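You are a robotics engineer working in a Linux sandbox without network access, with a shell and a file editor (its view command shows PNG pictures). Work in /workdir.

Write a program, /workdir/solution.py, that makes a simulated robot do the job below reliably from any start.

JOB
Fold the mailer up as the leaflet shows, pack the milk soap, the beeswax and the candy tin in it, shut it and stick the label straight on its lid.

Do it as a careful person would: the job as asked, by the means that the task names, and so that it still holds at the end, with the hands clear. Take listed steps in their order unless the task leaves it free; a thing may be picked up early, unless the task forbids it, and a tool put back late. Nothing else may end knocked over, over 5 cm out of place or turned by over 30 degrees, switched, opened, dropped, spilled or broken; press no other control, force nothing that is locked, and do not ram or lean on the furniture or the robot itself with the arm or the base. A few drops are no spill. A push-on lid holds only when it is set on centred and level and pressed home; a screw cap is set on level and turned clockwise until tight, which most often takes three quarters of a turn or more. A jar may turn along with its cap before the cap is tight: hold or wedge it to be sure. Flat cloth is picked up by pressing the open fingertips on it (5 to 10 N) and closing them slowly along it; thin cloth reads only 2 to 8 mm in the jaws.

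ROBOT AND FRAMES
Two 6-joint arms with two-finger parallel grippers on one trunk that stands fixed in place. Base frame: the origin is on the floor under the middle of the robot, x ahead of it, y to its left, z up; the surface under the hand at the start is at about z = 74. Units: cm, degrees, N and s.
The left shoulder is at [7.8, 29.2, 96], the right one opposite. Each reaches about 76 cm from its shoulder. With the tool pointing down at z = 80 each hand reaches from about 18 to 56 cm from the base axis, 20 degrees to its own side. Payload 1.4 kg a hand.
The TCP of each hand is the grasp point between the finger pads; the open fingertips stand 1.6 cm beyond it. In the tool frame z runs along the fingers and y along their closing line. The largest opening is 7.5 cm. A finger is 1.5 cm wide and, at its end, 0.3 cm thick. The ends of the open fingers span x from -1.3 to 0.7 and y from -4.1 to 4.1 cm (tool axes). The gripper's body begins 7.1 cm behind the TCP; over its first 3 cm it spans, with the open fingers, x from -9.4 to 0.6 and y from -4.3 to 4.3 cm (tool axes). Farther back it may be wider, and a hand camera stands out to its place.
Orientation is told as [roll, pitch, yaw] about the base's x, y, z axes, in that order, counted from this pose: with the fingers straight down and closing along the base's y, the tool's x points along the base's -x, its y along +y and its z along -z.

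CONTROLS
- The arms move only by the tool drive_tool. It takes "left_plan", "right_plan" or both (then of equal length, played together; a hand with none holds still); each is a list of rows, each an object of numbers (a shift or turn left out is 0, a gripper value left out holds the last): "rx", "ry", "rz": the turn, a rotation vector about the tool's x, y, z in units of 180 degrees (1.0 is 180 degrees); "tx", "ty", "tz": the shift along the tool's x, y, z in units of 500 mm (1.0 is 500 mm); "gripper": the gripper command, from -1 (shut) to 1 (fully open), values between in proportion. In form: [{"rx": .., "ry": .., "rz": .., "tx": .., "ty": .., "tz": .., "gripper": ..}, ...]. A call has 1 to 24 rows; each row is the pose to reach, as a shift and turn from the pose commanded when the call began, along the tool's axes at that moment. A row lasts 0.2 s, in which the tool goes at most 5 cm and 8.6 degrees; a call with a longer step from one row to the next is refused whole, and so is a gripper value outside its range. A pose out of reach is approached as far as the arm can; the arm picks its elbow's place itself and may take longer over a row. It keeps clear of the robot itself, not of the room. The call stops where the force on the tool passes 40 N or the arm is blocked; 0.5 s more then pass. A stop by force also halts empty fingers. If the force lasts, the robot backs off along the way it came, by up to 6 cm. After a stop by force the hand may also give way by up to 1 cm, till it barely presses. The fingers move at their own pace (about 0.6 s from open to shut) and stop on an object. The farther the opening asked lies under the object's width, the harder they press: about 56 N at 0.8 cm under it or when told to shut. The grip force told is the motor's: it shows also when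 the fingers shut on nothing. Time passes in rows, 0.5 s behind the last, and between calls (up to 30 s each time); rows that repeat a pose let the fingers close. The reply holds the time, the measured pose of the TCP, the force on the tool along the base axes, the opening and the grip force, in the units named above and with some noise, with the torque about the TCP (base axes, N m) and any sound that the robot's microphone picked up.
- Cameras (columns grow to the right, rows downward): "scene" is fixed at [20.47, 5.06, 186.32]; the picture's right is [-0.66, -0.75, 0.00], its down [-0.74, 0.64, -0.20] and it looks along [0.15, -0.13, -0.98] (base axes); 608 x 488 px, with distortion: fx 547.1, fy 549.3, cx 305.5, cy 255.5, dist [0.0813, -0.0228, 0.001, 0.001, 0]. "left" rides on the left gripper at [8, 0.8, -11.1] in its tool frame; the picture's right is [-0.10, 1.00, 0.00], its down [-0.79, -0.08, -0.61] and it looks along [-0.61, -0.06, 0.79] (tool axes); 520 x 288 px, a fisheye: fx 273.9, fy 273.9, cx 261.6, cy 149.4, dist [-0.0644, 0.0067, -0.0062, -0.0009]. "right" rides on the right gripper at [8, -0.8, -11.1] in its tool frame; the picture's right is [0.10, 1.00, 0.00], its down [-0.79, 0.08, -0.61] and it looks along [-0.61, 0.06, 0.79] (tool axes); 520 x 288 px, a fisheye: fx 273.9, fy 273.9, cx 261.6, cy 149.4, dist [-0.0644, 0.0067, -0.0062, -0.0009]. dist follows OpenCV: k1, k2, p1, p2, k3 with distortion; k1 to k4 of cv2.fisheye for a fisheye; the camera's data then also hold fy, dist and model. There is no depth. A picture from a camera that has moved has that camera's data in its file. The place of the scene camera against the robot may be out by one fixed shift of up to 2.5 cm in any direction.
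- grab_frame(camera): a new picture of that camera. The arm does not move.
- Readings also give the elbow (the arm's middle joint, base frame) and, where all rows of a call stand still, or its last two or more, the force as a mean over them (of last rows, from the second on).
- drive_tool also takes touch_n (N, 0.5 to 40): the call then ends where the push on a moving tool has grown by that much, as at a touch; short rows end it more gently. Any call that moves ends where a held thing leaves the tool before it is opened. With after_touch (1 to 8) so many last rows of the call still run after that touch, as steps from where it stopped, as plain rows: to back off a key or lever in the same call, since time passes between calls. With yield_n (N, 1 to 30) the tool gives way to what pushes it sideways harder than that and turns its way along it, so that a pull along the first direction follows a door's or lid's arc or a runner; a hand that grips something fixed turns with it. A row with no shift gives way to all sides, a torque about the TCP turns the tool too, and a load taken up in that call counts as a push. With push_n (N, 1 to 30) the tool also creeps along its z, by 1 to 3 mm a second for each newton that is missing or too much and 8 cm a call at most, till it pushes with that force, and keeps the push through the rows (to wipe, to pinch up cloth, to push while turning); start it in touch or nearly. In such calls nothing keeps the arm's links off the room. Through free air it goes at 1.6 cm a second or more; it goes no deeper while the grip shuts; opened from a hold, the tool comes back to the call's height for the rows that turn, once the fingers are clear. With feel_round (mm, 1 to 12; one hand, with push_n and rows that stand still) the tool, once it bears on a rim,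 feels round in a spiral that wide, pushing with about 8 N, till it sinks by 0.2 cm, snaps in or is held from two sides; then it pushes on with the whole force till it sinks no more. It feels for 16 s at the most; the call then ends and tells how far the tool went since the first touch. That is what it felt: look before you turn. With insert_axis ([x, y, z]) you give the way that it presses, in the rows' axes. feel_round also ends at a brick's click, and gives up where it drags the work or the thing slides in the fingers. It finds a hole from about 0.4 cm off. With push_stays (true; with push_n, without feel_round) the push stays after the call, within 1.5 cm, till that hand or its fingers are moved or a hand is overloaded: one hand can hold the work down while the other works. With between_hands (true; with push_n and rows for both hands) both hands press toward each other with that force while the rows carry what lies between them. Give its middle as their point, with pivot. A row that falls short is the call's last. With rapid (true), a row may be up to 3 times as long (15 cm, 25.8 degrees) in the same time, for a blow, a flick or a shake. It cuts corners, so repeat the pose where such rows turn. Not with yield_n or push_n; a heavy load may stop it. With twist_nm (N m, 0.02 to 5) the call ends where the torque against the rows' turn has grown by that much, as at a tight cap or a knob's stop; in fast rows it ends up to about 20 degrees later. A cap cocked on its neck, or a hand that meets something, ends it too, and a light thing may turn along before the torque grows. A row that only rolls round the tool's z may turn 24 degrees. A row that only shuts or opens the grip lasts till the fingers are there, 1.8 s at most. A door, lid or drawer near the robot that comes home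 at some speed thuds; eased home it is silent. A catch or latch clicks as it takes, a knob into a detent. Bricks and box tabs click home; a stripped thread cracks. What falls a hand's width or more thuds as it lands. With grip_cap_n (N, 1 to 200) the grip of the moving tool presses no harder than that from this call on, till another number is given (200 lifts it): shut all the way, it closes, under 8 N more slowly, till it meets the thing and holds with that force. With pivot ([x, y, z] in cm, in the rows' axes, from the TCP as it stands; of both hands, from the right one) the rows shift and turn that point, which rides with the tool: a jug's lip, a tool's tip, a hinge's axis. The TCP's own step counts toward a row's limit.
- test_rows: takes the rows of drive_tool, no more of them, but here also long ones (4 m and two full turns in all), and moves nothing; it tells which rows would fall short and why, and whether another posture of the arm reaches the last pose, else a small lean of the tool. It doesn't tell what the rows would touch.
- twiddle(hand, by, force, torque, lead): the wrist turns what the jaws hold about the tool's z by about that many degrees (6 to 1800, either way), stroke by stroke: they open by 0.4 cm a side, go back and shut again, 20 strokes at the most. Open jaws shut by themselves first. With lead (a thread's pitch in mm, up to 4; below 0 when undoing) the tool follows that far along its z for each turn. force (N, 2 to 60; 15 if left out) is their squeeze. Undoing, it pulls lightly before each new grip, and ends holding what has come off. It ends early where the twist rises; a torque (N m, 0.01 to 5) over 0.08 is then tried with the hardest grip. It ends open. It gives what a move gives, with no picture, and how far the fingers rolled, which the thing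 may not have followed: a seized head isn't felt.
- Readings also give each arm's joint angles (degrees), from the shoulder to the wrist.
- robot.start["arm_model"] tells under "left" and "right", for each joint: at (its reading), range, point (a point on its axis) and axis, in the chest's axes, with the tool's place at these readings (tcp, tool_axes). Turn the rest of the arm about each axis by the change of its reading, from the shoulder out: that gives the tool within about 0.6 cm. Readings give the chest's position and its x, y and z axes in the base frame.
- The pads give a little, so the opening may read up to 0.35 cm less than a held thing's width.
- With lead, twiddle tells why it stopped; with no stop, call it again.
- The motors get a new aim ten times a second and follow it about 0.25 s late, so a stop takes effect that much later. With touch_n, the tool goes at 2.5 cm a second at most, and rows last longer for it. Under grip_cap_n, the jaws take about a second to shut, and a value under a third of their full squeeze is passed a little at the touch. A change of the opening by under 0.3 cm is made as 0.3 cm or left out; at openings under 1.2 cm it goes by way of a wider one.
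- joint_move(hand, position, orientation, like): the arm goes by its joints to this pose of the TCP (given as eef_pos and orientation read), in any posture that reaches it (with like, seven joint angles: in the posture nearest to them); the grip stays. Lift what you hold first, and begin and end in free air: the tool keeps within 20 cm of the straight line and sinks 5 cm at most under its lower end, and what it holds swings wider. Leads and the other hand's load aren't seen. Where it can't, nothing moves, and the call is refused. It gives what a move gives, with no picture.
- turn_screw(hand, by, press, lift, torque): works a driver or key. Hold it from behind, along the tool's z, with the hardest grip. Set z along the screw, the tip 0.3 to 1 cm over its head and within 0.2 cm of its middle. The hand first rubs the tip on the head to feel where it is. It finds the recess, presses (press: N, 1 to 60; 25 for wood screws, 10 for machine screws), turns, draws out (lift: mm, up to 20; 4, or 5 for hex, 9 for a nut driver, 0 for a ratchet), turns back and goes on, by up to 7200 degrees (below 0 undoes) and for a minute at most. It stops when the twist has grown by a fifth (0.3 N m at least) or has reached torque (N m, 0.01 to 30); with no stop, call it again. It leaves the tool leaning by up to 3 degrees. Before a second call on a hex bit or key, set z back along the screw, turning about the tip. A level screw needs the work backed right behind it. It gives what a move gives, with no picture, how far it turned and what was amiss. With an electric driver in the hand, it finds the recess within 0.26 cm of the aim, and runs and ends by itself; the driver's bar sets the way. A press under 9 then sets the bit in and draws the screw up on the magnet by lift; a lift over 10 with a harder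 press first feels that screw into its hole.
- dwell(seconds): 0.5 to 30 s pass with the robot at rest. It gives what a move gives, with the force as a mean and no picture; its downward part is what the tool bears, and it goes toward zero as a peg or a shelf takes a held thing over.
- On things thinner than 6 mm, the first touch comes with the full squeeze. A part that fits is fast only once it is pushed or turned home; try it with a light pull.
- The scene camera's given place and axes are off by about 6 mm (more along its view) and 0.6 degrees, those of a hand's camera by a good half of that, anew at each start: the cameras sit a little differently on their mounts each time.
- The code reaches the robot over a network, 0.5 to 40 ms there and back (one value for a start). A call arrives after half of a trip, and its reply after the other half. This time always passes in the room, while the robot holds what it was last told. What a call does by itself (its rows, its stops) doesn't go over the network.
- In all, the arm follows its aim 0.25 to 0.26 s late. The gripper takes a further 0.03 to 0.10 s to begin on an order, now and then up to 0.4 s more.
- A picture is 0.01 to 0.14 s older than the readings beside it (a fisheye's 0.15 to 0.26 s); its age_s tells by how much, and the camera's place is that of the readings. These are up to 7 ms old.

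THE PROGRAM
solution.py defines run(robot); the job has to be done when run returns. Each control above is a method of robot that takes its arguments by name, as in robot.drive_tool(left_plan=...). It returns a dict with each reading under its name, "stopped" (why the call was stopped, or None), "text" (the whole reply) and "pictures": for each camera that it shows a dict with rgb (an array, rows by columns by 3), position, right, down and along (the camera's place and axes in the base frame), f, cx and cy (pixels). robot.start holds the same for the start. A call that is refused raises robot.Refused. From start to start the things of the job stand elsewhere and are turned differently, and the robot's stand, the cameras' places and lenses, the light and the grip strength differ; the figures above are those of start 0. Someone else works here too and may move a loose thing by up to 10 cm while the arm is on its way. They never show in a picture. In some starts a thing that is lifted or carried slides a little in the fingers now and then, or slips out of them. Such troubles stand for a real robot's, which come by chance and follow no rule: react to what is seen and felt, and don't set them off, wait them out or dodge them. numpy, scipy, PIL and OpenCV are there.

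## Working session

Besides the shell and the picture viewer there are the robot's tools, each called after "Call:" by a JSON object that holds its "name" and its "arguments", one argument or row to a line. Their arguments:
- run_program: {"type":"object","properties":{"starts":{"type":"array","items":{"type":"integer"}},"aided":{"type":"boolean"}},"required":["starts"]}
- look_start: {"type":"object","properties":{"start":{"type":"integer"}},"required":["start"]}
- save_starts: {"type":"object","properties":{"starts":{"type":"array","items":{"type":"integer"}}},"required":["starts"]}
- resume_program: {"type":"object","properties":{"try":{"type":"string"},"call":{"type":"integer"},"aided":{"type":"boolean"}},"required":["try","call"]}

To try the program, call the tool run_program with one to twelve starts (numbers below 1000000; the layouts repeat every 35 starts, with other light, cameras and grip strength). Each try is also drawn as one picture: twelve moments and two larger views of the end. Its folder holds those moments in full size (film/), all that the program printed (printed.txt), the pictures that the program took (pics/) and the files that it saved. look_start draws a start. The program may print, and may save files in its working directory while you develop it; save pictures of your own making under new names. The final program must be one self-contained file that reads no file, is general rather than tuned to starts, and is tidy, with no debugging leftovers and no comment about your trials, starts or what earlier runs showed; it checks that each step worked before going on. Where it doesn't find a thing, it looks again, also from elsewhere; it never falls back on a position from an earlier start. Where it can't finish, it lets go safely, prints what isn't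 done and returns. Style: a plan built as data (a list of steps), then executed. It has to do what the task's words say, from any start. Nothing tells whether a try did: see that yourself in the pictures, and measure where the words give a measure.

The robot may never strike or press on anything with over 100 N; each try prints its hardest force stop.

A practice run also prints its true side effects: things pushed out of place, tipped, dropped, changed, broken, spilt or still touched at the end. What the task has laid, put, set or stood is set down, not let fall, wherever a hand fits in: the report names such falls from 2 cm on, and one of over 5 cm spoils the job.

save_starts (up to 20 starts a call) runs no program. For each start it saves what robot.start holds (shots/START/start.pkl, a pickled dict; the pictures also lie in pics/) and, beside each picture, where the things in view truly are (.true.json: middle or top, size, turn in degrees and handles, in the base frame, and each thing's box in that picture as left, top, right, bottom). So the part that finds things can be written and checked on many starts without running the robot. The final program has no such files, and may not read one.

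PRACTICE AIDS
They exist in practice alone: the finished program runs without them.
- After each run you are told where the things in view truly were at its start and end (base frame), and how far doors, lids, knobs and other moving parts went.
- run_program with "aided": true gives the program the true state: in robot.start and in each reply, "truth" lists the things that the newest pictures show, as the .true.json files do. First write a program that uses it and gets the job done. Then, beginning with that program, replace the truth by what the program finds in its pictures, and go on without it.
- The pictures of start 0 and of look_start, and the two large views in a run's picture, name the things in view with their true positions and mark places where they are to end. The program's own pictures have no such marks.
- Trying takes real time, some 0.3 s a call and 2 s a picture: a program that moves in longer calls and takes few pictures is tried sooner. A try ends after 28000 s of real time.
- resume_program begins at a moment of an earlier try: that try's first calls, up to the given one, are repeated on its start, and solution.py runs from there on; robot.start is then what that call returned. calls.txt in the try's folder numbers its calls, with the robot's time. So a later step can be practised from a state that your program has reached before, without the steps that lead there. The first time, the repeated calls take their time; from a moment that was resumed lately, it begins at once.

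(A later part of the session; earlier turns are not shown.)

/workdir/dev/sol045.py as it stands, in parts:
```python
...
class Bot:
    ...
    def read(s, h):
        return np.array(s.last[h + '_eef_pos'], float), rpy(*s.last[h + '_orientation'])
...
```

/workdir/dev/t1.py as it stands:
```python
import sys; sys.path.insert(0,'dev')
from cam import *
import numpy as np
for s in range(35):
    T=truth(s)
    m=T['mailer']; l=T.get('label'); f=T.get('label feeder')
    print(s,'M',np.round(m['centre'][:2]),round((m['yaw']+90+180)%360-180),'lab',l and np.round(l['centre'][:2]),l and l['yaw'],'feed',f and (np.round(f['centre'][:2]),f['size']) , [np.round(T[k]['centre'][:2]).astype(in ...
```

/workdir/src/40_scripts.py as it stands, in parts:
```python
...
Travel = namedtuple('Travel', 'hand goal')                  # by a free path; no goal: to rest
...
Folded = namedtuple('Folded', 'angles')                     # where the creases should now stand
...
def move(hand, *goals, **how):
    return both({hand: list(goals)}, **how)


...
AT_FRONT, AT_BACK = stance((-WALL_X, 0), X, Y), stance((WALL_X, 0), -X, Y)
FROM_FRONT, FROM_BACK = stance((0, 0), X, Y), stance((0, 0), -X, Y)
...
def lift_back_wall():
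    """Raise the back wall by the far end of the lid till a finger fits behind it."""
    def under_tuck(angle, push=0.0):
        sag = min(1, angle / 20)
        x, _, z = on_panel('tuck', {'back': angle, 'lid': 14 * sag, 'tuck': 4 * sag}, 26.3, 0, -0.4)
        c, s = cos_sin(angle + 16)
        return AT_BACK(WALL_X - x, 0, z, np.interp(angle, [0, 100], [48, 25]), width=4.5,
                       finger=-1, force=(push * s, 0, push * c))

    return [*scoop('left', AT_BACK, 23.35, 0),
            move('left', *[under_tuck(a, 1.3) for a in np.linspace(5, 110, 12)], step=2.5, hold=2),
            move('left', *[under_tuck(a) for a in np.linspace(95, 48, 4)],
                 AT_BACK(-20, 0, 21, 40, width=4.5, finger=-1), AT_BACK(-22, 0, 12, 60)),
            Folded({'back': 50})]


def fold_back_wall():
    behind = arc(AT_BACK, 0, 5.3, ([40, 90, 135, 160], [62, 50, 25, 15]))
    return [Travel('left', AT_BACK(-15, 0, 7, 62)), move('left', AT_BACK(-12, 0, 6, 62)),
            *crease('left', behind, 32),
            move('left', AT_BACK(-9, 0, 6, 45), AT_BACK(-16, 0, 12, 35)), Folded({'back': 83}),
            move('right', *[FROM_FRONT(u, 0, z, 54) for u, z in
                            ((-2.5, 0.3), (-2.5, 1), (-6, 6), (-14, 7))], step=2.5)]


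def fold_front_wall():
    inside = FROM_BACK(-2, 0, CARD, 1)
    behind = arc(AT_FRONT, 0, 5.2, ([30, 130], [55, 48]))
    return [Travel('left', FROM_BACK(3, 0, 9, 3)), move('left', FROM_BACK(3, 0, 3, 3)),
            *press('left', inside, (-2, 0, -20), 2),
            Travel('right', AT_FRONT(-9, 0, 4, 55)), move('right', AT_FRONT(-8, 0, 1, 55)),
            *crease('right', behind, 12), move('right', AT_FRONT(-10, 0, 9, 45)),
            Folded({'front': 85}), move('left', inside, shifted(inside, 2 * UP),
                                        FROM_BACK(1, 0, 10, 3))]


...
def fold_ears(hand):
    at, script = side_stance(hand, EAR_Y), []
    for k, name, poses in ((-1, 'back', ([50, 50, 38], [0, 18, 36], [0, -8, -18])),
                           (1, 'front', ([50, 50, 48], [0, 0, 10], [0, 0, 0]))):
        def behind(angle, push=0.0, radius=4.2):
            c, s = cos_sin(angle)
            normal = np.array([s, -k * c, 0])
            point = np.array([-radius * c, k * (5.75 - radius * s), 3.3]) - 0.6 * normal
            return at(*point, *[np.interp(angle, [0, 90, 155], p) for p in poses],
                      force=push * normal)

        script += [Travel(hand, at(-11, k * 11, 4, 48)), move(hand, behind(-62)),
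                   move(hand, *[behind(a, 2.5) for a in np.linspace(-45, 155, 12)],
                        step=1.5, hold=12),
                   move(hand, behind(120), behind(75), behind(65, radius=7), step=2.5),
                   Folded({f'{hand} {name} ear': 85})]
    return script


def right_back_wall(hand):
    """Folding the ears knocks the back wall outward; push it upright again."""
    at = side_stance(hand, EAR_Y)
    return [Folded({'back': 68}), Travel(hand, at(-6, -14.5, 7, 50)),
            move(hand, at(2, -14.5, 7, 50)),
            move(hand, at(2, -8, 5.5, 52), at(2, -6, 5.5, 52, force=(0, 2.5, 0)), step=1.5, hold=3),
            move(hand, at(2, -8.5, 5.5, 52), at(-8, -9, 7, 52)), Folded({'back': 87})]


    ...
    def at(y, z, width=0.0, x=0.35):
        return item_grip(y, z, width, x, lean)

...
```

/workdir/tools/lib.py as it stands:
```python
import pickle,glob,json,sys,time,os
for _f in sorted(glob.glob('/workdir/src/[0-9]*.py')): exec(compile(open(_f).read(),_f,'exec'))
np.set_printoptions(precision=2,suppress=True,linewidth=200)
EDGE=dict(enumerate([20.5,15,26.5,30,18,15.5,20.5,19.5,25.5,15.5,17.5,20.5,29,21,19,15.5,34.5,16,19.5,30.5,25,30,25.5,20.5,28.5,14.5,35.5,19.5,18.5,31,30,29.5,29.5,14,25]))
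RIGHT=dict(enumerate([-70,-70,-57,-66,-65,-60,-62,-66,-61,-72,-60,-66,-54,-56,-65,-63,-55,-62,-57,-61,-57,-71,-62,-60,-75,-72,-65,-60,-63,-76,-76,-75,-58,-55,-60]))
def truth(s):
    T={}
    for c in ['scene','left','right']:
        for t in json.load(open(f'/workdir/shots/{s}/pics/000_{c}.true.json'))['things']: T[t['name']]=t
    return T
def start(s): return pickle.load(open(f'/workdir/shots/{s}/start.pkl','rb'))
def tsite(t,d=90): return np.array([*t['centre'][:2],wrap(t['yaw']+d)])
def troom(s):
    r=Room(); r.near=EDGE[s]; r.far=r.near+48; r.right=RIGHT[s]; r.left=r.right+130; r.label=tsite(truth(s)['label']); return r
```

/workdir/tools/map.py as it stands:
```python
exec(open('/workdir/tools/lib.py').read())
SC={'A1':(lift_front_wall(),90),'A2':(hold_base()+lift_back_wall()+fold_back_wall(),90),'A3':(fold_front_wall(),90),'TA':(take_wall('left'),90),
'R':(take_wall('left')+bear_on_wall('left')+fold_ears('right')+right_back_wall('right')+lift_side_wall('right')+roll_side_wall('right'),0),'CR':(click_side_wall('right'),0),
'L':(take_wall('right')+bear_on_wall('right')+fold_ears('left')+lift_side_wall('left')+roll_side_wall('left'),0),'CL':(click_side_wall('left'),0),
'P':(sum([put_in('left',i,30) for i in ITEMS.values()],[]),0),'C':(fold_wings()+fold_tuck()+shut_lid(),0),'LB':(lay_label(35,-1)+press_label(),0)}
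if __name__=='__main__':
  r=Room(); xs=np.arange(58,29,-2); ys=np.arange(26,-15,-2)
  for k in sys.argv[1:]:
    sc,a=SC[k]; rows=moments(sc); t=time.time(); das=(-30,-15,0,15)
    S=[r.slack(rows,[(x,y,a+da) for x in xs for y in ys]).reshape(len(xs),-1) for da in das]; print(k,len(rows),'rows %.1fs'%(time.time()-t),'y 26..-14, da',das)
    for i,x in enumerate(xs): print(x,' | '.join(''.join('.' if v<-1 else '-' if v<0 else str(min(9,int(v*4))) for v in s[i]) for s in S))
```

```bash
cd /workdir; python3 - <<'EOF'
import re
p='src/40_scripts.py'; s=open(p).read()
s=s.replace("""        return AT_BACK(WALL_X - x, 0, z, np.interp(angle, [0, 100], [48, 25]), width=4.5,
                       finger=-1, force=(push * s, 0, push * c))
""","""        return AT_BACK(WALL_X - x, 0, z, np.interp(angle, [0, 100], [48, 30]), 22, width=4.5,
                       finger=-1, force=(push * s, 0, push * c))
""")
s=s.replace("AT_BACK(-20, 0, 21, 40, width=4.5, finger=-1), AT_BACK(-22, 0, 12, 60)),","AT_BACK(-20, 0, 21, 40, 25, width=4.5, finger=-1), AT_BACK(-22, 0, 12, 55, 25)),")
s=s.replace("""([40, 90, 135, 160], [62, 50, 25, 15]))
    return [Travel('left', AT_BACK(-15, 0, 7, 62)), move('left', AT_BACK(-12, 0, 6, 62)),""","""([40, 90, 135, 160], [62, 50, 25, 15]), lean=15)
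    return [Travel('left', AT_BACK(-15, 0, 7, 62, 20)), move('left', AT_BACK(-12, 0, 6, 62, 15)),""")
s=s.replace("move('left', AT_BACK(-9, 0, 6, 45), AT_BACK(-16, 0, 12, 35)),","move('left', AT_BACK(-9, 0, 6, 45, 15), AT_BACK(-16, 0, 12, 35, 15)),")
s=s.replace("""    inside = FROM_BACK(-2, 0, CARD, 1)
""","""    inside = FROM_BACK(-2, 0, CARD, 1, 18)
""")
s=s.replace("Travel('left', FROM_BACK(3, 0, 9, 3)), move('left', FROM_BACK(3, 0, 3, 3)),","Travel('left', FROM_BACK(3, 1, 9, 3, 22)), move('left', FROM_BACK(3, 0, 3, 3, 18)),")
s=s.replace("FROM_BACK(1, 0, 10, 3))]","FROM_BACK(1, 1, 10, 3, 22))]")
s=s.replace("""((-1, 'back', ([50, 50, 38], [0, 18, 36], [0, -8, -18])),""","""((-1, 'back', ([50, 50, 38], [15, 20, 36], [0, -8, -18])),""")
s=s.replace("Travel(hand, at(-11, k * 11, 4, 48))","Travel(hand, at(-11, k * 11, 4, 48, 10 - 12 * k))")
s=s.replace("""    return [Folded({'back': 68}), Travel(hand, at(-6, -14.5, 7, 50)),
            move(hand, at(2, -14.5, 7, 50)),
            move(hand, at(2, -8, 5.5, 52), at(2, -6, 5.5, 52, force=(0, 2.5, 0)), step=1.5, hold=3),
            move(hand, at(2, -8.5, 5.5, 52), at(-8, -9, 7, 52)), Folded({'back': 87})]""",
"""    return [Folded({'back': 68}), Travel(hand, at(-6, -14, 7, 52, 25)),
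            move(hand, at(1.5, -14, 6.5, 52, 25)),
            move(hand, at(1.5, -8.6, 5.5, 54, 15), at(1.5, -6.4, 5.5, 54, 10, force=(0, 2.5, 0)),
                 step=1.5, hold=3),
            move(hand, at(1.5, -9, 5.5, 54, 15), at(-8, -9, 7, 52, 15)), Folded({'back': 87})]""")
open(p,'w').write(s)
EOF
python3 tools/map.py A1 A2 A3 R L
```

```text
A1 41 rows 2.1s y 26..-14, da (-30, -15, 0, 15)
58 ..................... | ..................... | ..................... | .....................
56 ..................... | ...........41........ | ...............-3.... | .....................
54 ..................... | .........5899985..... | ............0589995.. | .....................
52 ..................... | .......18999999985... | ..........2799999997- | .....................
50 .......--36764-...... | ......59999999999982. | ........1799999999998 | .....................
48 .......-0379999850... | .....7999999999999995 | .......69999999999999 | ..........47762-.....
46 .......-047999999972. | ....59999999999999999 | .....-799999999999999 | ........3899999950...
44 .......-1489999999996 | ...159999999999999999 | ....29999999999999999 | .......699999999994-.
42 .......-1333333333333 | ..-049999999999999999 | ...299999999999999999 | .....0899999999999962
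40 .......-------------- | ...-49999999999998877 | ..2999999999999999999 | ....29999999999999997
38 ..................... | ...-111112222111100-- | .-9999999999999999999 | ...299999999999999999
36 ..................... | ..................... | .77777778777777666554 | ..1999999999999999999
34 ..................... | ..................... | ------000000--------- | .-8999999999999999999
32 ..................... | ..................... | ..................... | .77654433333333333334
30 ..................... | ..................... | ..................... | 00------.......------
A2 94 rows 3.8s y 26..-14, da (-30, -15, 0, 15)
58 ..................... | ..................... | ..................... | .....................
56 ..................... | ..................... | ..................... | .....................
54 ..................... | ..................... | ...........-120...... | .....................
52 ..................... | ..................... | ........58999995..... | .....................
50 ..................... | ..................... | ......08999999997-... | .....................
48 ..................... | ..................... | .....19999999999980.. | .....................
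46 ..................... | ..............11-.... | ....-999999999999980. | .........---.........
44 ..................... | ...........069999975. | ...-7999999999999998- | .....37999999950.....
42 ..................... | .........-59999999996 | ...199999999999999997 | ...178888888999950...
40 ..................... | ........-799999999999 | ...299999999999999999 | ..11000000000111222-.
38 ..................... | .......-6999999999999 | ...399999999999999999 | .....................
36 .................---. | .......11233456789999 | ...399999999999999999 | .....................
34 ..................... | ...........----011111 | ..-277777777888998888 | .....................
32 ..................... | ..................--- | ...----------00111110 | .....................
30 ..................... | ..................... | ..................... | .....................
A3 37 rows 1.6s y 26..-14, da (-30, -15, 0, 15)
58 ......----........... | ........--........... | ..................... | .....................
56 ........----......... | ........---.......... | ..................... | .....................
54 .-........----....... | .........----........ | ...........1......... | .....................
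52 ..-.........---...... | ...-----------....... | ........011121....... | .....................
50 ..............--..... | ..-------------0..... | ......222222233...... | .....................
48 ......---......--.... | ---------------01.... | ....333333333344..... | .....................
46 --------------.---... | --0001111111000011... | ..-44455555444454.... | .....................
44 -------------------.. | 001222222222211111-.. | .25566666666655543... | ......4786544310.....
42 -----------0--------. | 0112333444443332222.. | 4667777887777765532.. | ....289987654321--...
40 -------000001000----0 | 11233445555554433333. | 6678889999888765443-. | ...69999876543210--..
38 ..................... | 223345566666665544443 | 77899999999987654332. | .-799999976543210--..
36 ..................... | 234455677777776655544 | 556667777888876543321 | -5666777886543210---.
34 ..................... | 000000000000000000000 | ------000011111222221 | -----0000111112100--.
32 ..................... | ..................... | ..................... | .....................
30 ..................... | ..................... | ..................... | .....................
R 115 rows 5.0s y 26..-14, da (-30, -15, 0, 15)
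58 ..................... | ........-763-........ | ..................... | .....................
56 ..................... | .......08999974...... | ..................... | .....................
54 ........2221-........ | ......19999999995-... | ..................... | .....................
52 .......555555551..... | .....-9999999999995.. | .........2578875-.... | .....................
50 ......------------... | .....799999999999997- | ......4799999999974.. | .....................
48 ..................... | ....69999999999999999 | ...-59999999999999985 | .....................
46 ..................... | ...233333333333333333 | ..-899999999999999999 | .....................
44 ..................... | ..................... | ..6999999999999999999 | ........1221-........
42 ..................... | ..................... | .49999999999999999999 | .....279999999863....
40 ..................... | ..................... | .88888888888888888888 | ...1799999999999994..
38 ..................... | ..................... | 000000000000000000000 | ..699999999999999980.
36 ..................... | ..................... | ..................... | 08999999999999999994-
34 ..................... | ..................... | ..................... | 99999999999999999997-
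32 ..................... | ..................... | ..................... | 111111111111111111111
30 ..................... | ..................... | ..................... | ---...........-------
L 100 rows 4.0s y 26..-14, da (-30, -15, 0, 15)
58 ..................... | ..................... | ..................... | ..............-367-..
56 ..................... | ..................... | ..................... | ............47999980.
54 ..................... | ..................... | ..................... | .........-59999999991
52 ..................... | ..................... | .........3677887653-. | ........5999999999999
50 ..................... | ..................... | .......58999999999998 | ......-79999999999999
48 ..................... | ..................... | .....4899999999999999 | .....3999999999999999
46 ..................... | ..................... | ...-79999999999999999 | ....33333333333333333
44 ..................... | ...........-3567652.. | ...299999999999999999 | .....................
42 ..................... | ........-589999999997 | ...499999999999999999 | .....................
40 ..................... | ........4999999999999 | ..-588888888888888888 | .....................
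38 ..................... | .......08999999999999 | ..-000000000000000000 | .....................
36 ...............-..... | ......-49999999999999 | ..................... | .....................
34 ............---...... | ......-79999999999999 | ..................... | .....................
32 ..................... | ......111111111111111 | ..................... | .....................
30 ..................... | .....--------........ | ..................... | .....................
```

```bash
cd /workdir; python3 tools/map.py TA CR P C LB
```

```text
TA 3 rows 0.1s y 26..-14, da (-30, -15, 0, 15)
58 9999999999999997..... | 99999999999998-...... | 999999999996......... | 9999999971...........
56 99999999999999997-... | 9999999999999981..... | 9999999999997-....... | 99999999994..........
54 999999999999999997... | 99999999999999980.... | 99999999999998-...... | 999999999995.........
52 9999999999999999997.. | 99999999999999998-... | 999999999999997...... | 9999999999995........
50 99999999999999999995. | 999999999999999997... | 9999999999999996..... | 99999999999995.......
48 999999999999999999993 | 9999999999999999995.. | 99999999999999995.... | 999999999999993......
46 999999999999999999998 | 99999999999999999990. | 999999999999999990... | 999999999999998-.....
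44 999999999999999999999 | 99999999999999999997. | 999999999999999997... | 9999999999999996.....
42 999999999999999999999 | 999999999999999999992 | 9999999999999999993.. | 99999999999999993....
40 999999999999999999999 | 999999999999999999997 | 9999999999999999997.. | 99999999999999997....
38 555555555555555555555 | 222222222222222222222 | 55555555555555555552. | 999999999999999993...
36 --------------------- | ..................... | --------------------. | 444444444444444444...
34 ..................... | ..................... | ..................... | -------------------..
32 ..................... | ..................... | ..................... | .....................
30 ..................... | ..................... | ..................... | .....................
CR 9 rows 0.1s y 26..-14, da (-30, -15, 0, 15)
58 ................47999 | ................47999 | ................-5799 | ..................267
56 ..............3899999 | ..............4899999 | ..............0699999 | ...............069999
54 .............69999999 | ............079999999 | ............-69999999 | .............17999999
52 ...........2899999999 | ...........5999999999 | ...........4899999999 | ............699999999
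50 ..........49999999999 | ..........69999999999 | ..........69999999999 | ..........38999999999
48 .........599999999999 | .........699999999999 | .........799999999999 | .........599999999999
46 ........4999999999999 | ........7999999999999 | ........7999999999999 | ........6999999999999
44 .......29999999999999 | .......69999999999999 | .......79999999999999 | .......69999999999999
42 ......-89999999999999 | ......599999999999999 | ......699999999999999 | ......599999999999999
40 ......699999999999999 | .....1999999999999999 | .....5999999999999999 | .....4999999999999999
38 .....3999999999999999 | .....7999999999999999 | ....-9999999999999999 | ....-9999999999999999
36 .....8999999999999999 | ....59999999999999999 | ....79999999999999999 | ....79999999999999999
34 ....49999999999999999 | ....89999999999999999 | ...299999999999999999 | ...499999999999999999
32 ....89999999999999999 | ...599999999999999999 | ...799999999999999999 | ...899999999999999999
30 ...234578999999999999 | ...899999999999999999 | ..1999999999999999999 | ..4999999999999999999
P 28 rows 0.4s y 26..-14, da (-30, -15, 0, 15)
58 99999999999996....... | 9999999999995........ | 999999999971......... | 9999999972...........
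56 9999999999999980..... | 99999999999997-...... | 9999999999995........ | 99999999996..........
54 99999999999999993.... | 9999999999999982..... | 99999999999996....... | 9999999999980........
52 999999999999999994... | 99999999999999993.... | 999999999999997...... | 99999999999992.......
50 9999999999999999994.. | 999999999999999992... | 9999999999999997..... | 999999999999992......
48 99999999999999999992. | 999999999999999999-.. | 99999999999999996.... | 9999999999999991.....
46 99999999999999999998- | 9999999999999999997.. | 999999999999999995... | 9999999999999998-....
44 999999999999999999996 | 99999999999999999996. | 9999999999999999992.. | 99999999999999997....
42 999999999999999999999 | 999999999999999999991 | 9999999999999999998.. | 999999999999999995...
40 999999999999999999999 | 999999999999999999997 | 99999999999999999995. | 999999999999999999-..
38 999999999999999999999 | 999999999999999999999 | 99999999999999999999. | 9999999999999999995..
36 999999999999999999999 | 999999999999999999999 | 999999999999999999995 | 9999999999999999999..
34 888888888888888888888 | 444444444444444444444 | 222222222222222222222 | 33333333333333333333.
32 000000000000000000000 | --------------------- | ..................... | .....................
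30 ..................... | ..................... | ..................... | .....................
C 84 rows 2.2s y 26..-14, da (-30, -15, 0, 15)
58 ..................... | ..................... | ..................... | .....................
56 ..................... | ..................... | ..................... | .....................
54 ..................... | ..................... | ..................... | .....................
52 ..................... | ..................... | ..................... | .....................
50 ..................... | ..................... | ..................... | .....................
48 ..................... | ..................... | .........-036662-.... | .....................
46 ..................... | ..................... | ........-454444-..... | .....................
44 ..................... | ..................... | .........133331...... | .....................
42 ..................... | ..................... | .........-2111-...... | .....................
40 ..................... | ..................... | ..........----....... | .....................
38 ..................... | ..................... | ..................... | .....................
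36 ..................... | ..................... | ..................... | .....................
34 ..................... | ..................... | ..................... | .....................
32 ..................... | ..................... | ..................... | .....................
30 ..................... | ..................... | ..................... | .....................
LB 43 rows 0.7s y 26..-14, da (-30, -15, 0, 15)
58 ..................... | ..................... | ..................... | .....431-............
56 ..................... | ..................... | ..................... | ....-9999875-........
54 ..................... | ..................... | .......211-.......... | ....69999999972......
52 ..................... | ..................... | ......29999850....... | ...09999999999971....
50 ..................... | .........34-......... | ......7999999973..... | ...699999999999995...
48 ..................... | .........79974....... | .....-999999999972... | ..-9999999999999997-.
46 ..................... | ........-9999995..... | .....59999999999996.. | ..5999999999999999992
44 ..................... | ........3999999995... | .....799999999999997- | ..8999999999999999999
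42 ............-1-.-.... | ........59999999997-. | .....9999999999999998 | .-9999999999999999999
40 .............86311... | ........5999999999982 | ....18888888888888888 | .48888888888888888886
38 .............599865-. | ........5888888888888 | ....45555555555555555 | .44444444444444444443
36 .............37777770 | ........5555555555555 | ....11111111111111111 | .--------------------
34 .............04455555 | ........------------- | ....----------------- | .....................
32 .............-------- | ........------------- | ..................... | .....................
30 ..............------- | ..................... | ..................... | .....................
```

```bash
cd /workdir; python3 tools/why.py C 44,2,0 44,14,0 44,-8,0 50,2,0 39,2,0 44,2,15 44,2,-15 50,10,-15 40,10,15
```

```text
(44, 2, 0) 84
(44, 14, 0) 84
    19 39 l j4(-99) -3.9 [-4.3  8.   9.4]
    40 41 l j3(175) -0.4 [-5.8  8.8  9.7]
(44, -8, 0) 84
    21 23 r j4(-101) -4.5 [ -5.7 -14.    9.7]
    24 25 r j3(176) -0.7 [ -5.4 -15.3  11.4]
(50, 2, 0) 84
    0 1 l j4(95) -2.7 [ 6.2 17.7 12.9]
    1 2 r bent -2.0 [  6.2 -17.7  12.9]
    2 2 l bent -2.0 [ 6.2 14.  12.9]
(39, 2, 0) 84
    15 16 gap  -0.4 [ 0.3  7.7 11.6] [ 0.3 -7.7 11.6]
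    21 23 r trunk -0.6 [ -5.7 -10.    9.7]
    24 25 r j3(174) 0.1 [ -5.4 -15.3  11.4]
    39 47 l trunk -1.6 [-5.9 10.   9.6]
    48 50 l j3(174) -0.1 [-6.  12.1  9.5]
    51 51 l trunk -0.3 [-5.6  9.   8.2]
    54 65 l trunk -1.3 [-3.5  6.9  6.4]
    67 67 l j4(-86) 0.3 [-3.6  6.9  6.4]
    68 68 l trunk 0.2 [-5.   8.7  7.8]
    69 69 l j3(173) 0.3 [-5.1 11.4  8.6]
(44, 2, 15) 84
    1 2 r j4(100) -4.3 [  6.2 -17.7  12.9]
    22 22 r j4(-86) 0.2 [ -5.7 -14.    9.7]
    49 49 l j3(174) -0.0 [-6.  12.5  9.5]
(44, 2, -15) 84
    0 2 l j4(103) -5.3 [ 6.2 17.7 12.9]
(50, 10, -15) 84
    0 2 l reach -7.4 [ 6.2 17.7 12.9]
    3 4 l j4(99) -4.1 [ 5.7 12.  12.9]
    5 5 l bent -2.0 [ 4.7 11.8 13. ]
(40, 10, 15) 84
    1 1 r j4(88) -0.2 [  6.2 -17.7  12.9]
    2 2 r bent -0.5 [  6.2 -14.   12.9]
    15 15 gap  0.2 [ 0.3  7.7 11.6] [ 0.3 -7.7 11.6]
    39 44 l trunk -2.3 [-5.9 10.4  9.6]
    45 49 l j3(186) -4.1 [-6.  12.1  9.5]
    50 68 l j4(-112) -8.4 [-5.6  9.   8.2]
    69 83 l j3(185) -3.6 [-5.1 11.4  8.6]
```

```bash
cd /workdir; cat dev/calfit3.py; cat dev/flat.py; cat dev/cam.py; ls runs/006_start28 runs/006_start28/pics | head -50
```

```text
exec(open('calfit.py').read().split('for s in')[0])
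for s in (28,27,2):
  m,am,out=pickle.load(open(f'cal{s}.pkl','rb'))
  for h in ('left','right'):
    A=Arm(am[h]); D=[]; prev=None
    for hh,L,cam,x,n in out:
        if hh!=h: continue
        q=np.array(L[h+'_joint angles'])[A.idx]; p=np.array(L[h+'_eef_pos']); R=rpy(*L[h+'_orientation'])
        q,_=A.ik(p,R,q)
        cp,cR=camT(cam); tp,tR=camT(moved(cam,x))
        d=np.sign(q-prev) if prev is not None else q*0; prev=q
        if n>60: D.append((q,R.T@(cp-p),R.T@cR,tp,tR,grav(A,q),d))
    for mode in ('base','base+sag','base+link','base+dir','base+gain'):
        def res(x):
            r=[]
            for q,cp,cR,tp,tR,g,d in D:
                dq=x[:6].copy()
                if 'sag' in mode: dq+=x[18:24]*g
                if 'dir' in mode: dq+=x[18:24]*d
                if 'gain' in mode: dq+=x[18:24]*(q-[30,40,80,50,90,0])/100
                p,R,pts,axs=A.fk(q+dq)
                if 'link' in mode:
                    p=p+(pts[2]-pts[1])*x[18]/26+(pts[3]-pts[2])*x[19]/26
                W=Rot.from_rotvec([x[15],x[16],0],degrees=True).as_matrix(); p=W@(p-pts[0])+pts[0]+x[12:15]; R=W@R
                P=p+R@(cp+x[6:9]); Q=R@Rot.from_rotvec(np.radians(x[9:12])).as_matrix()@cR
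                E=Rot.from_matrix(Q@tR.T).as_rotvec()
                r.append(np.r_[P-tp+np.cross(E,p-P),np.degrees(E)*0.25])
            return np.r_[np.ravel(r),x[:6]*0.005,x[6:12]*0.1,x[12:18]*.02,x[18:]*0.05]
        r=least_squares(res,np.zeros(24)); e=r.fun[:len(D)*6].reshape(-1,6)
        x=r.x
        print(s,h[0],f'{mode:9s}','rms',np.sqrt((e**2).mean(0))*[1,1,1,4,4,4],'off',x[:6],'cam',x[6:12],'base',x[12:17],'ex',x[18:24] if mode!='base' else '')
exec(open('lib0.py').read()); exec(open('kin.py').read())
from cam import *
from scipy.ndimage import map_coordinates, gaussian_filter1d
from scipy.optimize import least_squares
HALF=[(29.0,0),(29.0,5.8),(28.85,6.55),(28.45,7.2),(27.8,7.6),(27.0,7.75),(23.15,7.75),(23.15,8.2),(22.4,8.2),(20.5,13.85),(17.2,13.85),(15.6,13.0),(14.2,11.75),(13.0,10.1),(12.45,8.4),(12.1,8.4),(12.1,9.1),(11.8,9.1),(11.8,11.9),(10.45,14.3),(6.3,14.3),(5.95,13.95),(5.75,14.0),(5.75,15.85),(5.35,15.85),(5.15,22.8),(4.15,22.8),(4.1,23.05),(1.9,23.05),(1.85,22.8),(-1.85,22.8),(-1.9,23.05),(-4.1,23.05),(-4.15,22.8),(-5.15,22.8),(-5.35,15.85),(-5.75,15.85),(-5.75,14.0),(-5.95,13.95),(-6.3,14.3),(-10.45,14.3),(-11.8,11.9),(-11.8,9.1),(-12.1,9.1),(-12.1,1.1)]
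OUT=np.array(HALF+[(x,-y) for x,y in HALF[:0:-1]])
def samples(OUT):
    P=[];N=[];I=[]
    for i,(a,b) in enumerate(zip(OUT,np.roll(OUT,-1,0))):
        L=np.linalg.norm(b-a)
        if L<0.9 or (a[0]==b[0]==-12.1 and a[1]*b[1]<0): continue
        n=max(1,int((L-0.4)/0.5)); t=(0.2+(np.arange(n)+.5)/n*(L-0.4))/L
        d=(b-a)/L
        for f in t: P.append([*(a+(b-a)*f),0]); N.append([d[1],-d[0],0]); I.append(i)
    return np.array(P),np.array(N),np.array(I)
SP,SN,SI=samples(OUT)
def moved(cam,x):
    Q=Rot.from_rotvec(x[3:6]).as_matrix(); c=dict(cam)
    c['position']=cam['position']+x[:3]
    for k in('right','down','along'): c[k]=Q@cam[k]
    return c
def fitcam(cam,c,R,radii=(30,20,12,6,4,3,3)):
    im=cam['rgb'].astype(np.float32); f=cv2.GaussianBlur(im[...,0]-im[...,1],(0,0),0.7); lum=im.max(2)
    P=SP@R.T+c; N=SN@R.T; x=np.zeros(6)
    for rad in radii:
        C=moved(cam,x); side=((C['position']-P)*N).sum(1)>0
        Q=P+np.where(side,-0.14,0.14)[:,None]*[0,0,1]
        uv=project(C,Q); T=np.cross([0,0,1],N); t=project(C,Q+0.05*T)-uv; t/=np.linalg.norm(t,axis=1)[:,None]
        n=np.c_[t[:,1],-t[:,0]]; n*=np.sign(((project(C,Q+0.05*N)-uv)*n).sum(1))[:,None]
        s=np.arange(-rad-3,rad+3.01,0.5); g=uv[:,None]+n[:,None]*s[None,:,None]
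        v=map_coordinates(f,[g[...,1],g[...,0]],order=1,cval=np.nan); l=map_coordinates(lum,[g[...,1],g[...,0]],order=1)
        d=np.nan_to_num(v[:,4:-8]-v[:,8:-4]); ok=(v[:,:-12]>8)&(v[:,12:]<-8)&(l[:,12:]>45); s=s[6:-6]
        k=np.argmax(d*ok*(1-0.3*np.abs(s)/rad),1); i=np.arange(len(k)); good=ok[i,k]&(k>0)&(k<len(s)-1)&(d[i,k]>12)&((Q-C['position'])@C['along']>0)
        k=np.clip(k,1,len(s)-2); a,b_,c_=d[i,k-1],d[i,k],d[i,k+1]
        off=s[k]+np.clip(0.25*(a-c_)/(a-2*b_+c_-1e-6),-.5,.5)
        tg=(uv+n*off[:,None])[good]; Qg=Q[good]; ng=n[good]
        res=lambda x:np.r_[((project(moved(cam,x),Qg)-tg)*ng).sum(1),x[:3]/1.0*rad/6,x[3:]/0.06*rad/6]
        r=least_squares(res,x,loss='cauchy',f_scale=max(0.4,rad/5)); x=r.x
    e=r.fun[:-6]
    return x,good,e,tg,uv
def mframe(m):
    return np.r_[m['centre'][:2],74.14],Rot.from_euler('z',m['yaw']+90,degrees=True).as_matrix()
if __name__=='__main__':
  for s in (28,27,2):
    m,am,log=pickle.load(open(f'../runs/006_start{s}/log.pkl','rb')); c,R=mframe(m); out=[]; ims=[]
    for h,L,cam in log[1:]:
        x,good,e,tg,uv=fitcam(cam,c,R)
        p=np.array(L[h+'_eef_pos']); Q=Rot.from_rotvec(x[3:]).as_matrix(); dp=cam['position']+x[:3]+Q@(p-cam['position'])-p
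        if s==28: print(h,np.array(L[h+'_joint angles'])[[0,1,3,4,5,6]],good.sum(),(np.abs(e)<1).sum(),np.median(np.abs(e)).round(2),'dcam',x[:3],'dtcp',dp,'rot',np.degrees(x[3:]))
        out.append((h,L,cam,x,(np.abs(e)<1).sum()))
    pickle.dump((m,am,out),open(f'cal{s}.pkl','wb'))
import numpy as np, cv2, json, pickle
def project(cam,P):
    P=np.asarray(P,float); sh=P.shape[:-1]; d=P.reshape(-1,3)-np.asarray(cam['position'])
    x=d@np.asarray(cam['right']); y=d@np.asarray(cam['down']); z=d@np.asarray(cam['along'])
    k=cam['dist']
    if cam['model']=='fisheye':
        r=np.hypot(x,y)+1e-9; th=np.arctan2(r,z); t2=th*th
        s=th*(1+t2*(k[0]+t2*(k[1]+t2*(k[2]+t2*k[3]))))/r
        u,v=x*s,y*s
    else:
        x,y=x/z,y/z; r2=x*x+y*y; s=1+r2*(k[0]+r2*(k[1]+r2*k[4]))
        u=x*s+2*k[2]*x*y+k[3]*(r2+2*x*x); v=y*s+k[2]*(r2+2*y*y)+2*k[3]*x*y
    return np.stack([cam['f']*u+cam['cx'],cam['fy']*v+cam['cy']],-1).reshape(*sh,2)
def truth(s):
    T={}
    for c in ['scene','left','right']:
        for t in json.load(open(f'/workdir/shots/{s}/pics/000_{c}.true.json'))['things']: T[t['name']]=t
    return T
def start(s): return pickle.load(open(f'/workdir/shots/{s}/start.pkl','rb'))
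runs/006_start28:
calls.txt
film
film.png
log.pkl
pics
printed.txt
solution.py

runs/006_start28/pics:
000_left.json
000_left.png
000_right.json
000_right.png
000_scene.json
000_scene.png
002_scene.json
002_scene.png
003_left.json
003_left.png
007_left.json
007_left.png
009_left.json
009_left.png
011_left.json
011_left.png
014_left.json
014_left.png
016_left.json
016_left.png
018_left.json
018_left.png
021_left.json
021_left.png
023_left.json
023_left.png
025_left.json
025_left.png
028_left.json
028_left.png
030_left.json
030_left.png
032_left.json
032_left.png
035_left.json
035_left.png
037_left.json
037_left.png
039_left.json
039_left.png
```

```bash
cd /workdir; cat dev/lib3.py; cat dev/ops.py; python3 dev/t1.py
```

```text
import time, json, pickle
from collections import namedtuple
import numpy as np, cv2
from scipy.spatial.transform import Rotation as Rot
np.set_printoptions(precision=2, suppress=True, linewidth=200)
R0 = np.diag([-1.0, 1.0, -1.0])
DRY=False; HANDS=('left','right'); OTHER={'left':'right','right':'left'}
def rpy(r, p, y):
    return Rot.from_euler('xyz', [r, p, y], degrees=True).as_matrix() @ R0
def unit(v):
    v = np.asarray(v, float); return v / np.linalg.norm(v)
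def rv(w): return Rot.from_rotvec(np.radians(np.asarray(w,float))).as_matrix()
def lg(R): return np.degrees(Rot.from_matrix(R).as_rotvec())
def cs(a): return np.cos(np.radians(a)),np.sin(np.radians(a))
TIP=np.array([0,0,1.6]); KJ=np.array([80,80,80,10,10,10.]); FR=np.array([.3,.6,.35,.3,.4,.35]); Z3=np.zeros(3); UP=np.array([0,0,1.])
Goal=namedtuple('Goal','p R w F off')
def rebase(g,off): return g._replace(p=g.p+g.R@(off-g.off),off=off)
def mix(a,b,f): return Goal(a.p+(b.p-a.p)*f,a.R@rv(lg(a.R.T@b.R)*f),a.w+(b.w-a.w)*f,a.F+(b.F-a.F)*f,a.off+(b.off-a.off)*f)
class Side:
    """u = the way a hand works, v = across it toward the robot, z up"""
    def __init__(s,o,u,v=None):
        u=unit(u); n=np.cross(UP,u); s.det=np.sign(n@(v if v is not None else [-1,0,0])); s.o=np.array(o,float); s.B=np.c_[u,n*s.det,UP]
    def __call__(s,u,v,z,tilt=0,lean=0,yaw=0,spin=0,w=0,F=Z3,finger=0,x=0):
        R=rv([0,0,yaw])@rv([0,-tilt,0])@rv([-lean,0,0])@rv([0,0,spin])@np.array([[0,1,0],[1,0,0],[0,0,-1.]])
        return Goal(s.o+s.B@[u,v,z],s.B@R*[1,s.det,1],w,s.B@np.asarray(F,float),np.array([x,finger*w/2*s.det,0]))
class Bot:
    def __init__(s, robot, cal, M):
        s.r = robot; s.last = robot.start; s.cmd = {}; s.cal=cal; s.M=M; s.aimed={}; s.lag={}; s.qd={}
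        s.arm={h:Arm(AM[h]) for h in HANDS}; s.ang={k:0 for k in PANELS}; s.things={}; s.fails=0; s.synced=False; s.free=(); s.trace={h:[] for h in HANDS}
        for h in HANDS: s.reset(h)
    def reset(s,h):
        s.cmd[h]=s.read(h); s.aimed[h]=Goal(*s.wpose(h),s.aimed[h].w if h in s.aimed else s.last[h+'_grip_width'],Z3,Z3); s.lag[h]=np.zeros(6); s.qd[h]=s.q(h)
    def read(s, h):
        return np.array(s.last[h + '_eef_pos'], float), rpy(*s.last[h + '_orientation'])
    def q(s,h): return s.arm[h].ik(*s.read(h),np.array(s.last[h+'_joint angles'])[s.arm[h].idx])[0]
    def wpose(s,h):
        A=s.arm[h]; x=s.cal[h]; p,R,pts,_=A.fk(s.q(h)+x[:6])
        W=rv([x[15],x[16],0]); p=W@(p-pts[0])+pts[0]+x[12:15]; R=W@R
        return p+R@TIP,R
    def joints(s,h,p,R,q):
        A=s.arm[h]; x=s.cal[h]; p=p-R@TIP
        W=rv([x[15],x[16],0]); p=W.T@(p-x[12:15]-A.pt[0])+A.pt[0]; R=W.T@R
        lim=A.lim.copy(); A.lim=lim+x[:6,None]; q2,e=A.ik(p,R,q+x[:6]); A.lim=lim
        if e>0.3: print('UNREACHABLE',h,round(e,1),q2)
        if e>2 and not DRY: raise SystemExit
        return q2-x[:6]
    def go(s, step=4.0, turn=6.5, hold=0, opts={}, **goal):
        goal={h:(w if isinstance(w,list) else [w]) for h,w in goal.items()}
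        paths={h:[] for h in goal}; cur={h:s.aimed[h] for h in goal}
        for k in range(len(next(iter(goal.values())))):
            seg={h:(cur[h] if cur[h].w!=w[k].w else rebase(cur[h],w[k].off),w[k]) for h,w in goal.items()}
            n=max(int(np.ceil(max(1,np.linalg.norm(b.p-a.p)/step,np.linalg.norm(lg(a.R.T@b.R))/turn,np.linalg.norm(b.F-a.F)/4,abs(a.w-b.w)/2))) for a,b in seg.values())
            for h,(a,b) in seg.items(): paths[h]+=[mix(a,b,i/n) for i in range(1,n+1)]; cur[h]=b
        rp={}
        for h,P in paths.items():
            A=s.arm[h]; rp[h]=[]; q0=s.qd[h]
            for g in P+[P[-1]]*hold:
                q=s.joints(h,g.p-g.R@g.off,g.R,q0); s.lag[h]=np.clip(s.lag[h]+3*(q-q0),-FR,FR); q0=q
                pp,RR,pts,ax=A.fk(q); tau=np.cross(ax,(pp+RR@(TIP+g.off)-pts)/100)@g.F
                rp[h].append((*A.fk(q+s.lag[h]+np.degrees(tau/KJ))[:2],g.w,q))
            s.aimed[h]=P[-1]; s.qd[h]=q
        fine={h:[] for h in rp}; prev={h:s.cmd[h] for h in rp}
        for k in range(len(next(iter(rp.values())))):
            n=max(int(np.ceil(max(1,np.linalg.norm(P[k][0]-prev[h][0])/4.8,np.linalg.norm(lg(prev[h][1].T@P[k][1]))/8.3))) for h,P in rp.items())
            for h,P in rp.items():
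                (p0,Ra),(p,R,w,q)=prev[h][:2],P[k]; s.trace[h]+=[(q,w)]*n; fine[h]+=[(p0+(p-p0)*i/n,Ra@rv(lg(Ra.T@R)*i/n),w) for i in range(1,n+1)]; prev[h]=P[k]
        return s.play(fine, opts)
    def rows(s, h, poses):
        p0, Ra = s.cmd[h]; out = []
        for p, R, w in poses:
            v=np.r_[Ra.T @ (p - p0) / 50, lg(Ra.T @ R)/180, np.clip(w/3.75-1,-1,1)]
            out.append(dict(zip(('tx','ty','tz','rx','ry','rz','gripper'),map(float,v))))
        return out
    def play(s, paths, opts={}):
        n = len(next(iter(paths.values())))
        for i in range(0, n, 24):
            a = {h + '_plan': s.rows(h, P[i:i + 24]) for h, P in paths.items()}
            s.last = s.r.drive_tool(**a, **opts)
            for h, P in paths.items(): s.cmd[h] = P[i:i + 24][-1][:2]
            extra=[l for l in s.last['text'].split('\n') if not l.startswith(('time','left_','right_','chest','left joints','right joints','stops so far'))]
            if extra: print('  >>',extra)
            if s.last['stopped'] or any('short' in l for l in extra):
                for h in HANDS: s.reset(h)
                s.fails+=1
                if s.fails>2: raise SystemExit
                break
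        return s.last
    def do(s,h,*goals,**k): return s.go(**{h:list(goals)},**k)
    def raise_(s,h,dz,**k):
        g=s.aimed[h]; s.do(h,*([g._replace(F=Z3)] if g.F.any() else []),g._replace(p=g.p+UP*dz,F=Z3),**k)
    def show(s, h, tag=''):
        L = s.last; p,R=s.wpose(h); c,Q=s.M; g=s.aimed[h]; p=p+R@g.off
        print(tag, h[0], 'at', (Q.T@(p-c)).round(1),'err',(Q.T@(p-g.p)).round(1), 'F', (Q.T@L[h + '_contact_force']).round(0), 'w', L[h + '_grip_width'],end=' '); s.truth()
    def truth(s,r=None,pr=True):
        o=''
        for t in (r or s.last).get('truth',[]):
            s.things[t['name']]=t
            if t['name']=='mailer': o='M %s %s t%s'%(t['centre'],t['yaw']+90,t['tilt'])
            elif 'now' in t: s.ang[TN[t['name'][7:]]]=t['now']
        if pr: print('|',o,' '.join('%s %.0f'%(k,v) for k,v in sorted(s.ang.items()) if abs(v)>1.5))
    def exp(s,*free,**ang):
        s.free=free
        if DRY: s.ang.update(ang)
    def sync(s):
        if DRY and s.synced: return
        s.synced=True
        s.truth(pr=False)
        if 'mailer' in s.things: m=s.things['mailer']; s.M=(np.r_[m['centre'][:2],74.],rv([0,0,m['yaw']+90]))
    def look(s, *cs):
        for c in cs: r = s.r.grab_frame(camera=c); s.truth(r,False)
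        return r
    def parked(s,h): return Goal(np.array([27,42 if h=='left' else -42,96.]),R0,s.aimed[h].w,Z3,Z3)
    def park(s,*hs): s.go(**{h:s.parked(h) for h in hs or HANDS})
    def side(s,x,y,ux,uy):
        c,Q=s.M; return Side(c+Q@[x,y,0],Q@[ux,uy,0])
    def home(s,*hs):
        for h in hs or HANDS:
            g=s.parked(h); q=s.joints(h,g.p,g.R,np.array([-10,0,90,88,90,0.])); p,R=s.arm[h].fk(q)[:2]
            s.last=s.r.joint_move(hand=h,position=list(map(float,p)),orientation=list(map(float,Rot.from_matrix(R@R0).as_euler('xyz',degrees=True))))
            s.cmd[h]=(p,R); s.aimed[h]=g; s.lag[h]=np.zeros(6); s.qd[h]=q
def down(p,cam,w=0,F=Z3,tilt=0,az=0):
    c,s=cs(az); return Goal(np.array(p,float),rv([s*tilt,-c*tilt,0])@rv([0,0,cam-180])@R0,w,np.array(F,float),Z3)
def natural(h,p,w=0,F=Z3,roll=0):
    d=np.array(p)[:2]-[6,30 if h=='left' else -30]; az=np.degrees(np.arctan2(d[1],d[0]))
    return down(p,az+180+roll,w,F,np.clip((np.linalg.norm(d)-40)*2.2,0,36),az)
def turn(b,dst,by,k=1,C=3):
    c,Q=b.M; sg={'left':1,'right':-1}
    def G(h,f,out,z,C,N):
        Qf=rv([0,0,by*f])@Q; d=Qf@[6.3*k,14.8,0]*sg[h]
        return natural(h,c+(np.r_[dst,74]-c)*f+d+Qf@[k*out,out,z]*[sg[h],sg[h],1],0,-unit(d)*C-UP*N)
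    both=lambda *a,**k:b.go(**{h:[G(h,*x) for x in a] for h in HANDS},**k)
    both((0,1.5,8,0,0),(0,1.5,1.2,0,0)); both((0,1.5,0,0,0),(0,1.5,0,0,3),(0,0,0,C,3),step=.5); b.show('left','in'); b.show('right','in')
    both(*[(f,0,0,C,3) for f in np.linspace(0,1,13)[1:]],step=1.5); b.show('left','turned'); b.show('right','turned')
    both((1,0,0,0,3),(1,.8,0,0,0),(1,.8,2,0,0),step=1); both((1,.8,9,0,0)); b.M=(np.r_[dst,74.],rv([0,0,by])@Q); b.sync()
def hold(b,h,S,u,v=0,tilt=30,f=16,push=0,z=.28,w=7.5,spin=90,lean=0,over=9,**k):
    G=lambda z,F=Z3:S(u,v,z,tilt,lean,spin=spin,w=w,F=F,**k)
    b.do(h,G(over),G(z+1)); b.do(h,G(z),G(z,[push,0,-f]),step=.4)
def scoop(b,h,S,L,v=0,C=5,lift=1.3):
    """edge lies at u=-L"""
    A=lambda u,z,F,o=(7,0,8):S(u-L,v-.7,z,*o,w=3.8,F=F,finger=-1,x=-.7); F=[C,0,.3]
    b.do(h,A(-1.2,9,Z3))
    for n in range(3):
        b.do(h,A(-1.2,3,Z3),A(-1.2,1.2,Z3)); b.do(h,A(-1.2,0,Z3),A(-1.2,0,[0,0,-4]),A(.1,0,[0,0,-4]),A(.1,0,[C,0,-4]),A(.1,0,F),A(.2,lift,F),step=.4); p0=b.wpose(h); p0=p0[0]+p0[1]@b.aimed[h].off
        b.do(h,A(.2,lift,F,(38,23,-2)),turn=5); p=b.wpose(h); d=(p[0]+p[1]@b.aimed[h].off-p0)@S.B[:,0]; b.show(h,'walk %.1f'%d)
        if d<1.4 or DRY: break
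        b.do(h,A(-2,3,Z3))
    b.do(h,S(-L+1.5,v,1.2,48,10,w=3.8,finger=-1),step=.6); b.show(h,'in')
0 M [33.  0.] 13 lab [ 40. -45.] -114.0 feed None [[46, 26], [62, 18], [34, 39]]
1 M [25. -2.] 14 lab [ 39. -42.] -92.0 feed None [[49, 22], [30, 29], [56, 32]]
2 M [38.  9.] 0 lab [ 59. -28.] -94.0 feed None [[57, 48], [52, 34], [60, 29]]
3 M [45.  5.] -27 lab [ 43. -34.] -103.0 feed None [[46, 32], [64, 24], [49, 43]]
4 M [ 39. -11.] 122 lab [ 42. -41.] -87.0 feed None [[50, 21], [26, 29], [55, 39]]
5 M [32.  1.] -18 lab [ 47. -27.] -87.0 feed None [[27, 38], [37, 32], [38, 48]]
6 M [36. 12.] -13 lab [ 44. -33.] -91.0 feed None [[31, 32], [35, 44], [56, 28]]
7 M [ 33. -16.] 16 lab [ 57. -38.] -92.0 feed None [[27, 39], [45, 18], [49, 36]]
8 M [43.  5.] -11 lab [ 56. -36.] -79.0 feed None [[58, 34], [46, 36], [34, 31]]
9 M [40. -9.] 142 lab [ 55. -42.] -125.0 feed None [[27, 27], [40, 38], [51, 30]]
10 M [39.  4.] 25 lab [ 46. -26.] -96.0 feed None [[36, 37], [40, 27], [48, 31]]
11 M [38. -0.] 65 lab [ 32. -34.] -91.0 feed (array([ 36., -34.]), [12.0, 11.8, 7.5]) [[51, 44], [41, 37], [65, 24]]
12 M [44.  7.] -35 lab [ 69. -28.] -91.0 feed None [[65, 49], [48, 55], [62, 37]]
13 M [38. 10.] -6 lab [ 49. -20.] -103.0 feed None [[29, 46], [69, 28], [54, 30]]
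14 M [39. -8.] 58 lab [ 34. -43.] -72.0 feed (array([ 38., -42.]), [12.0, 11.8, 7.5]) [[41, 47], [46, 35], [50, 24]]
15 M [27. -1.] -13 lab [ 30. -33.] -90.0 feed None [[36, 35], [48, 21], [43, 49]]
16 M [46. 21.] -17 lab [ 63. -23.] -111.0 feed None [[41, 55], [76, 36], [77, 22]]
17 M [30.  7.] 4 lab [ 37. -37.] -59.0 feed None [[41, 41], [48, 49], [46, 33]]
18 M [42. -0.] 122 lab [ 34. -36.] -123.0 feed (array([ 38., -38.]), [12.0, 11.8, 7.5]) [[40, 38], [52, 23], [26, 44]]
19 M [50. -1.] -127 lab [ 47. -38.] -78.0 feed (array([ 51., -37.]), [12.0, 11.8, 7.5]) [[51, 30], [38, 44], [50, 53]]
20 M [40.  5.] -10 lab [ 49. -23.] -52.0 feed None [[44, 39], [64, 44], [58, 24]]
21 M [47. -4.] 7 lab [ 62. -30.] -122.0 feed None [[48, 34], [50, 25], [61, 26]]
22 M [53.  2.] -170 lab [ 38. -33.] -66.0 feed (array([ 42., -31.]), [12.0, 11.8, 7.5]) [[38, 46], [38, 27], [56, 42]]
23 M [35.  4.] -19 lab [ 56. -35.] -60.0 feed None [[37, 42], [54, 45], [58, 24]]
24 M [42. -6.] -30 lab [ 68. -50.] -63.0 feed None [[42, 24], [64, 6], [58, 31]]
25 M [28.  2.] -14 lab [ 48. -45.] -64.0 feed None [[57, 26], [46, 21], [30, 34]]
26 M [45.  2.] -10 lab [ 51. -34.] -83.0 feed None [[60, 26], [65, 44], [74, 20]]
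27 M [36.  7.] 28 lab [ 44. -36.] -56.0 feed (array([ 47., -34.]), [12.0, 11.8, 7.5]) [[40, 27], [64, 35], [41, 44]]
28 M [39. -1.] -9 lab [ 56. -31.] -74.0 feed (array([ 59., -30.]), [12.0, 11.8, 7.5]) [[42, 25], [57, 22], [59, 37]]
29 M [ 41. -16.] -12 lab [ 65. -43.] -109.0 feed None [[45, 18], [64, 27], [34, 4]]
30 M [ 47. -13.] 32 lab [ 67. -46.] -88.0 feed None [[39, 34], [61, 26], [39, 17]]
31 M [44. -6.] 18 lab [ 56. -51.] -66.0 feed None [[59, 18], [56, 29], [68, 19]]
32 M [44.  5.] -22 lab [ 45. -38.] -84.0 feed None [[54, 36], [66, 26], [39, 28]]
33 M [27.  7.] 4 lab [ 46. -30.] -103.0 feed None [[54, 32], [47, 57], [25, 41]]
34 M [37. 10.] -3 lab [ 59. -19.] -105.0 feed None [[52, 33], [42, 42], [31, 37]]
```

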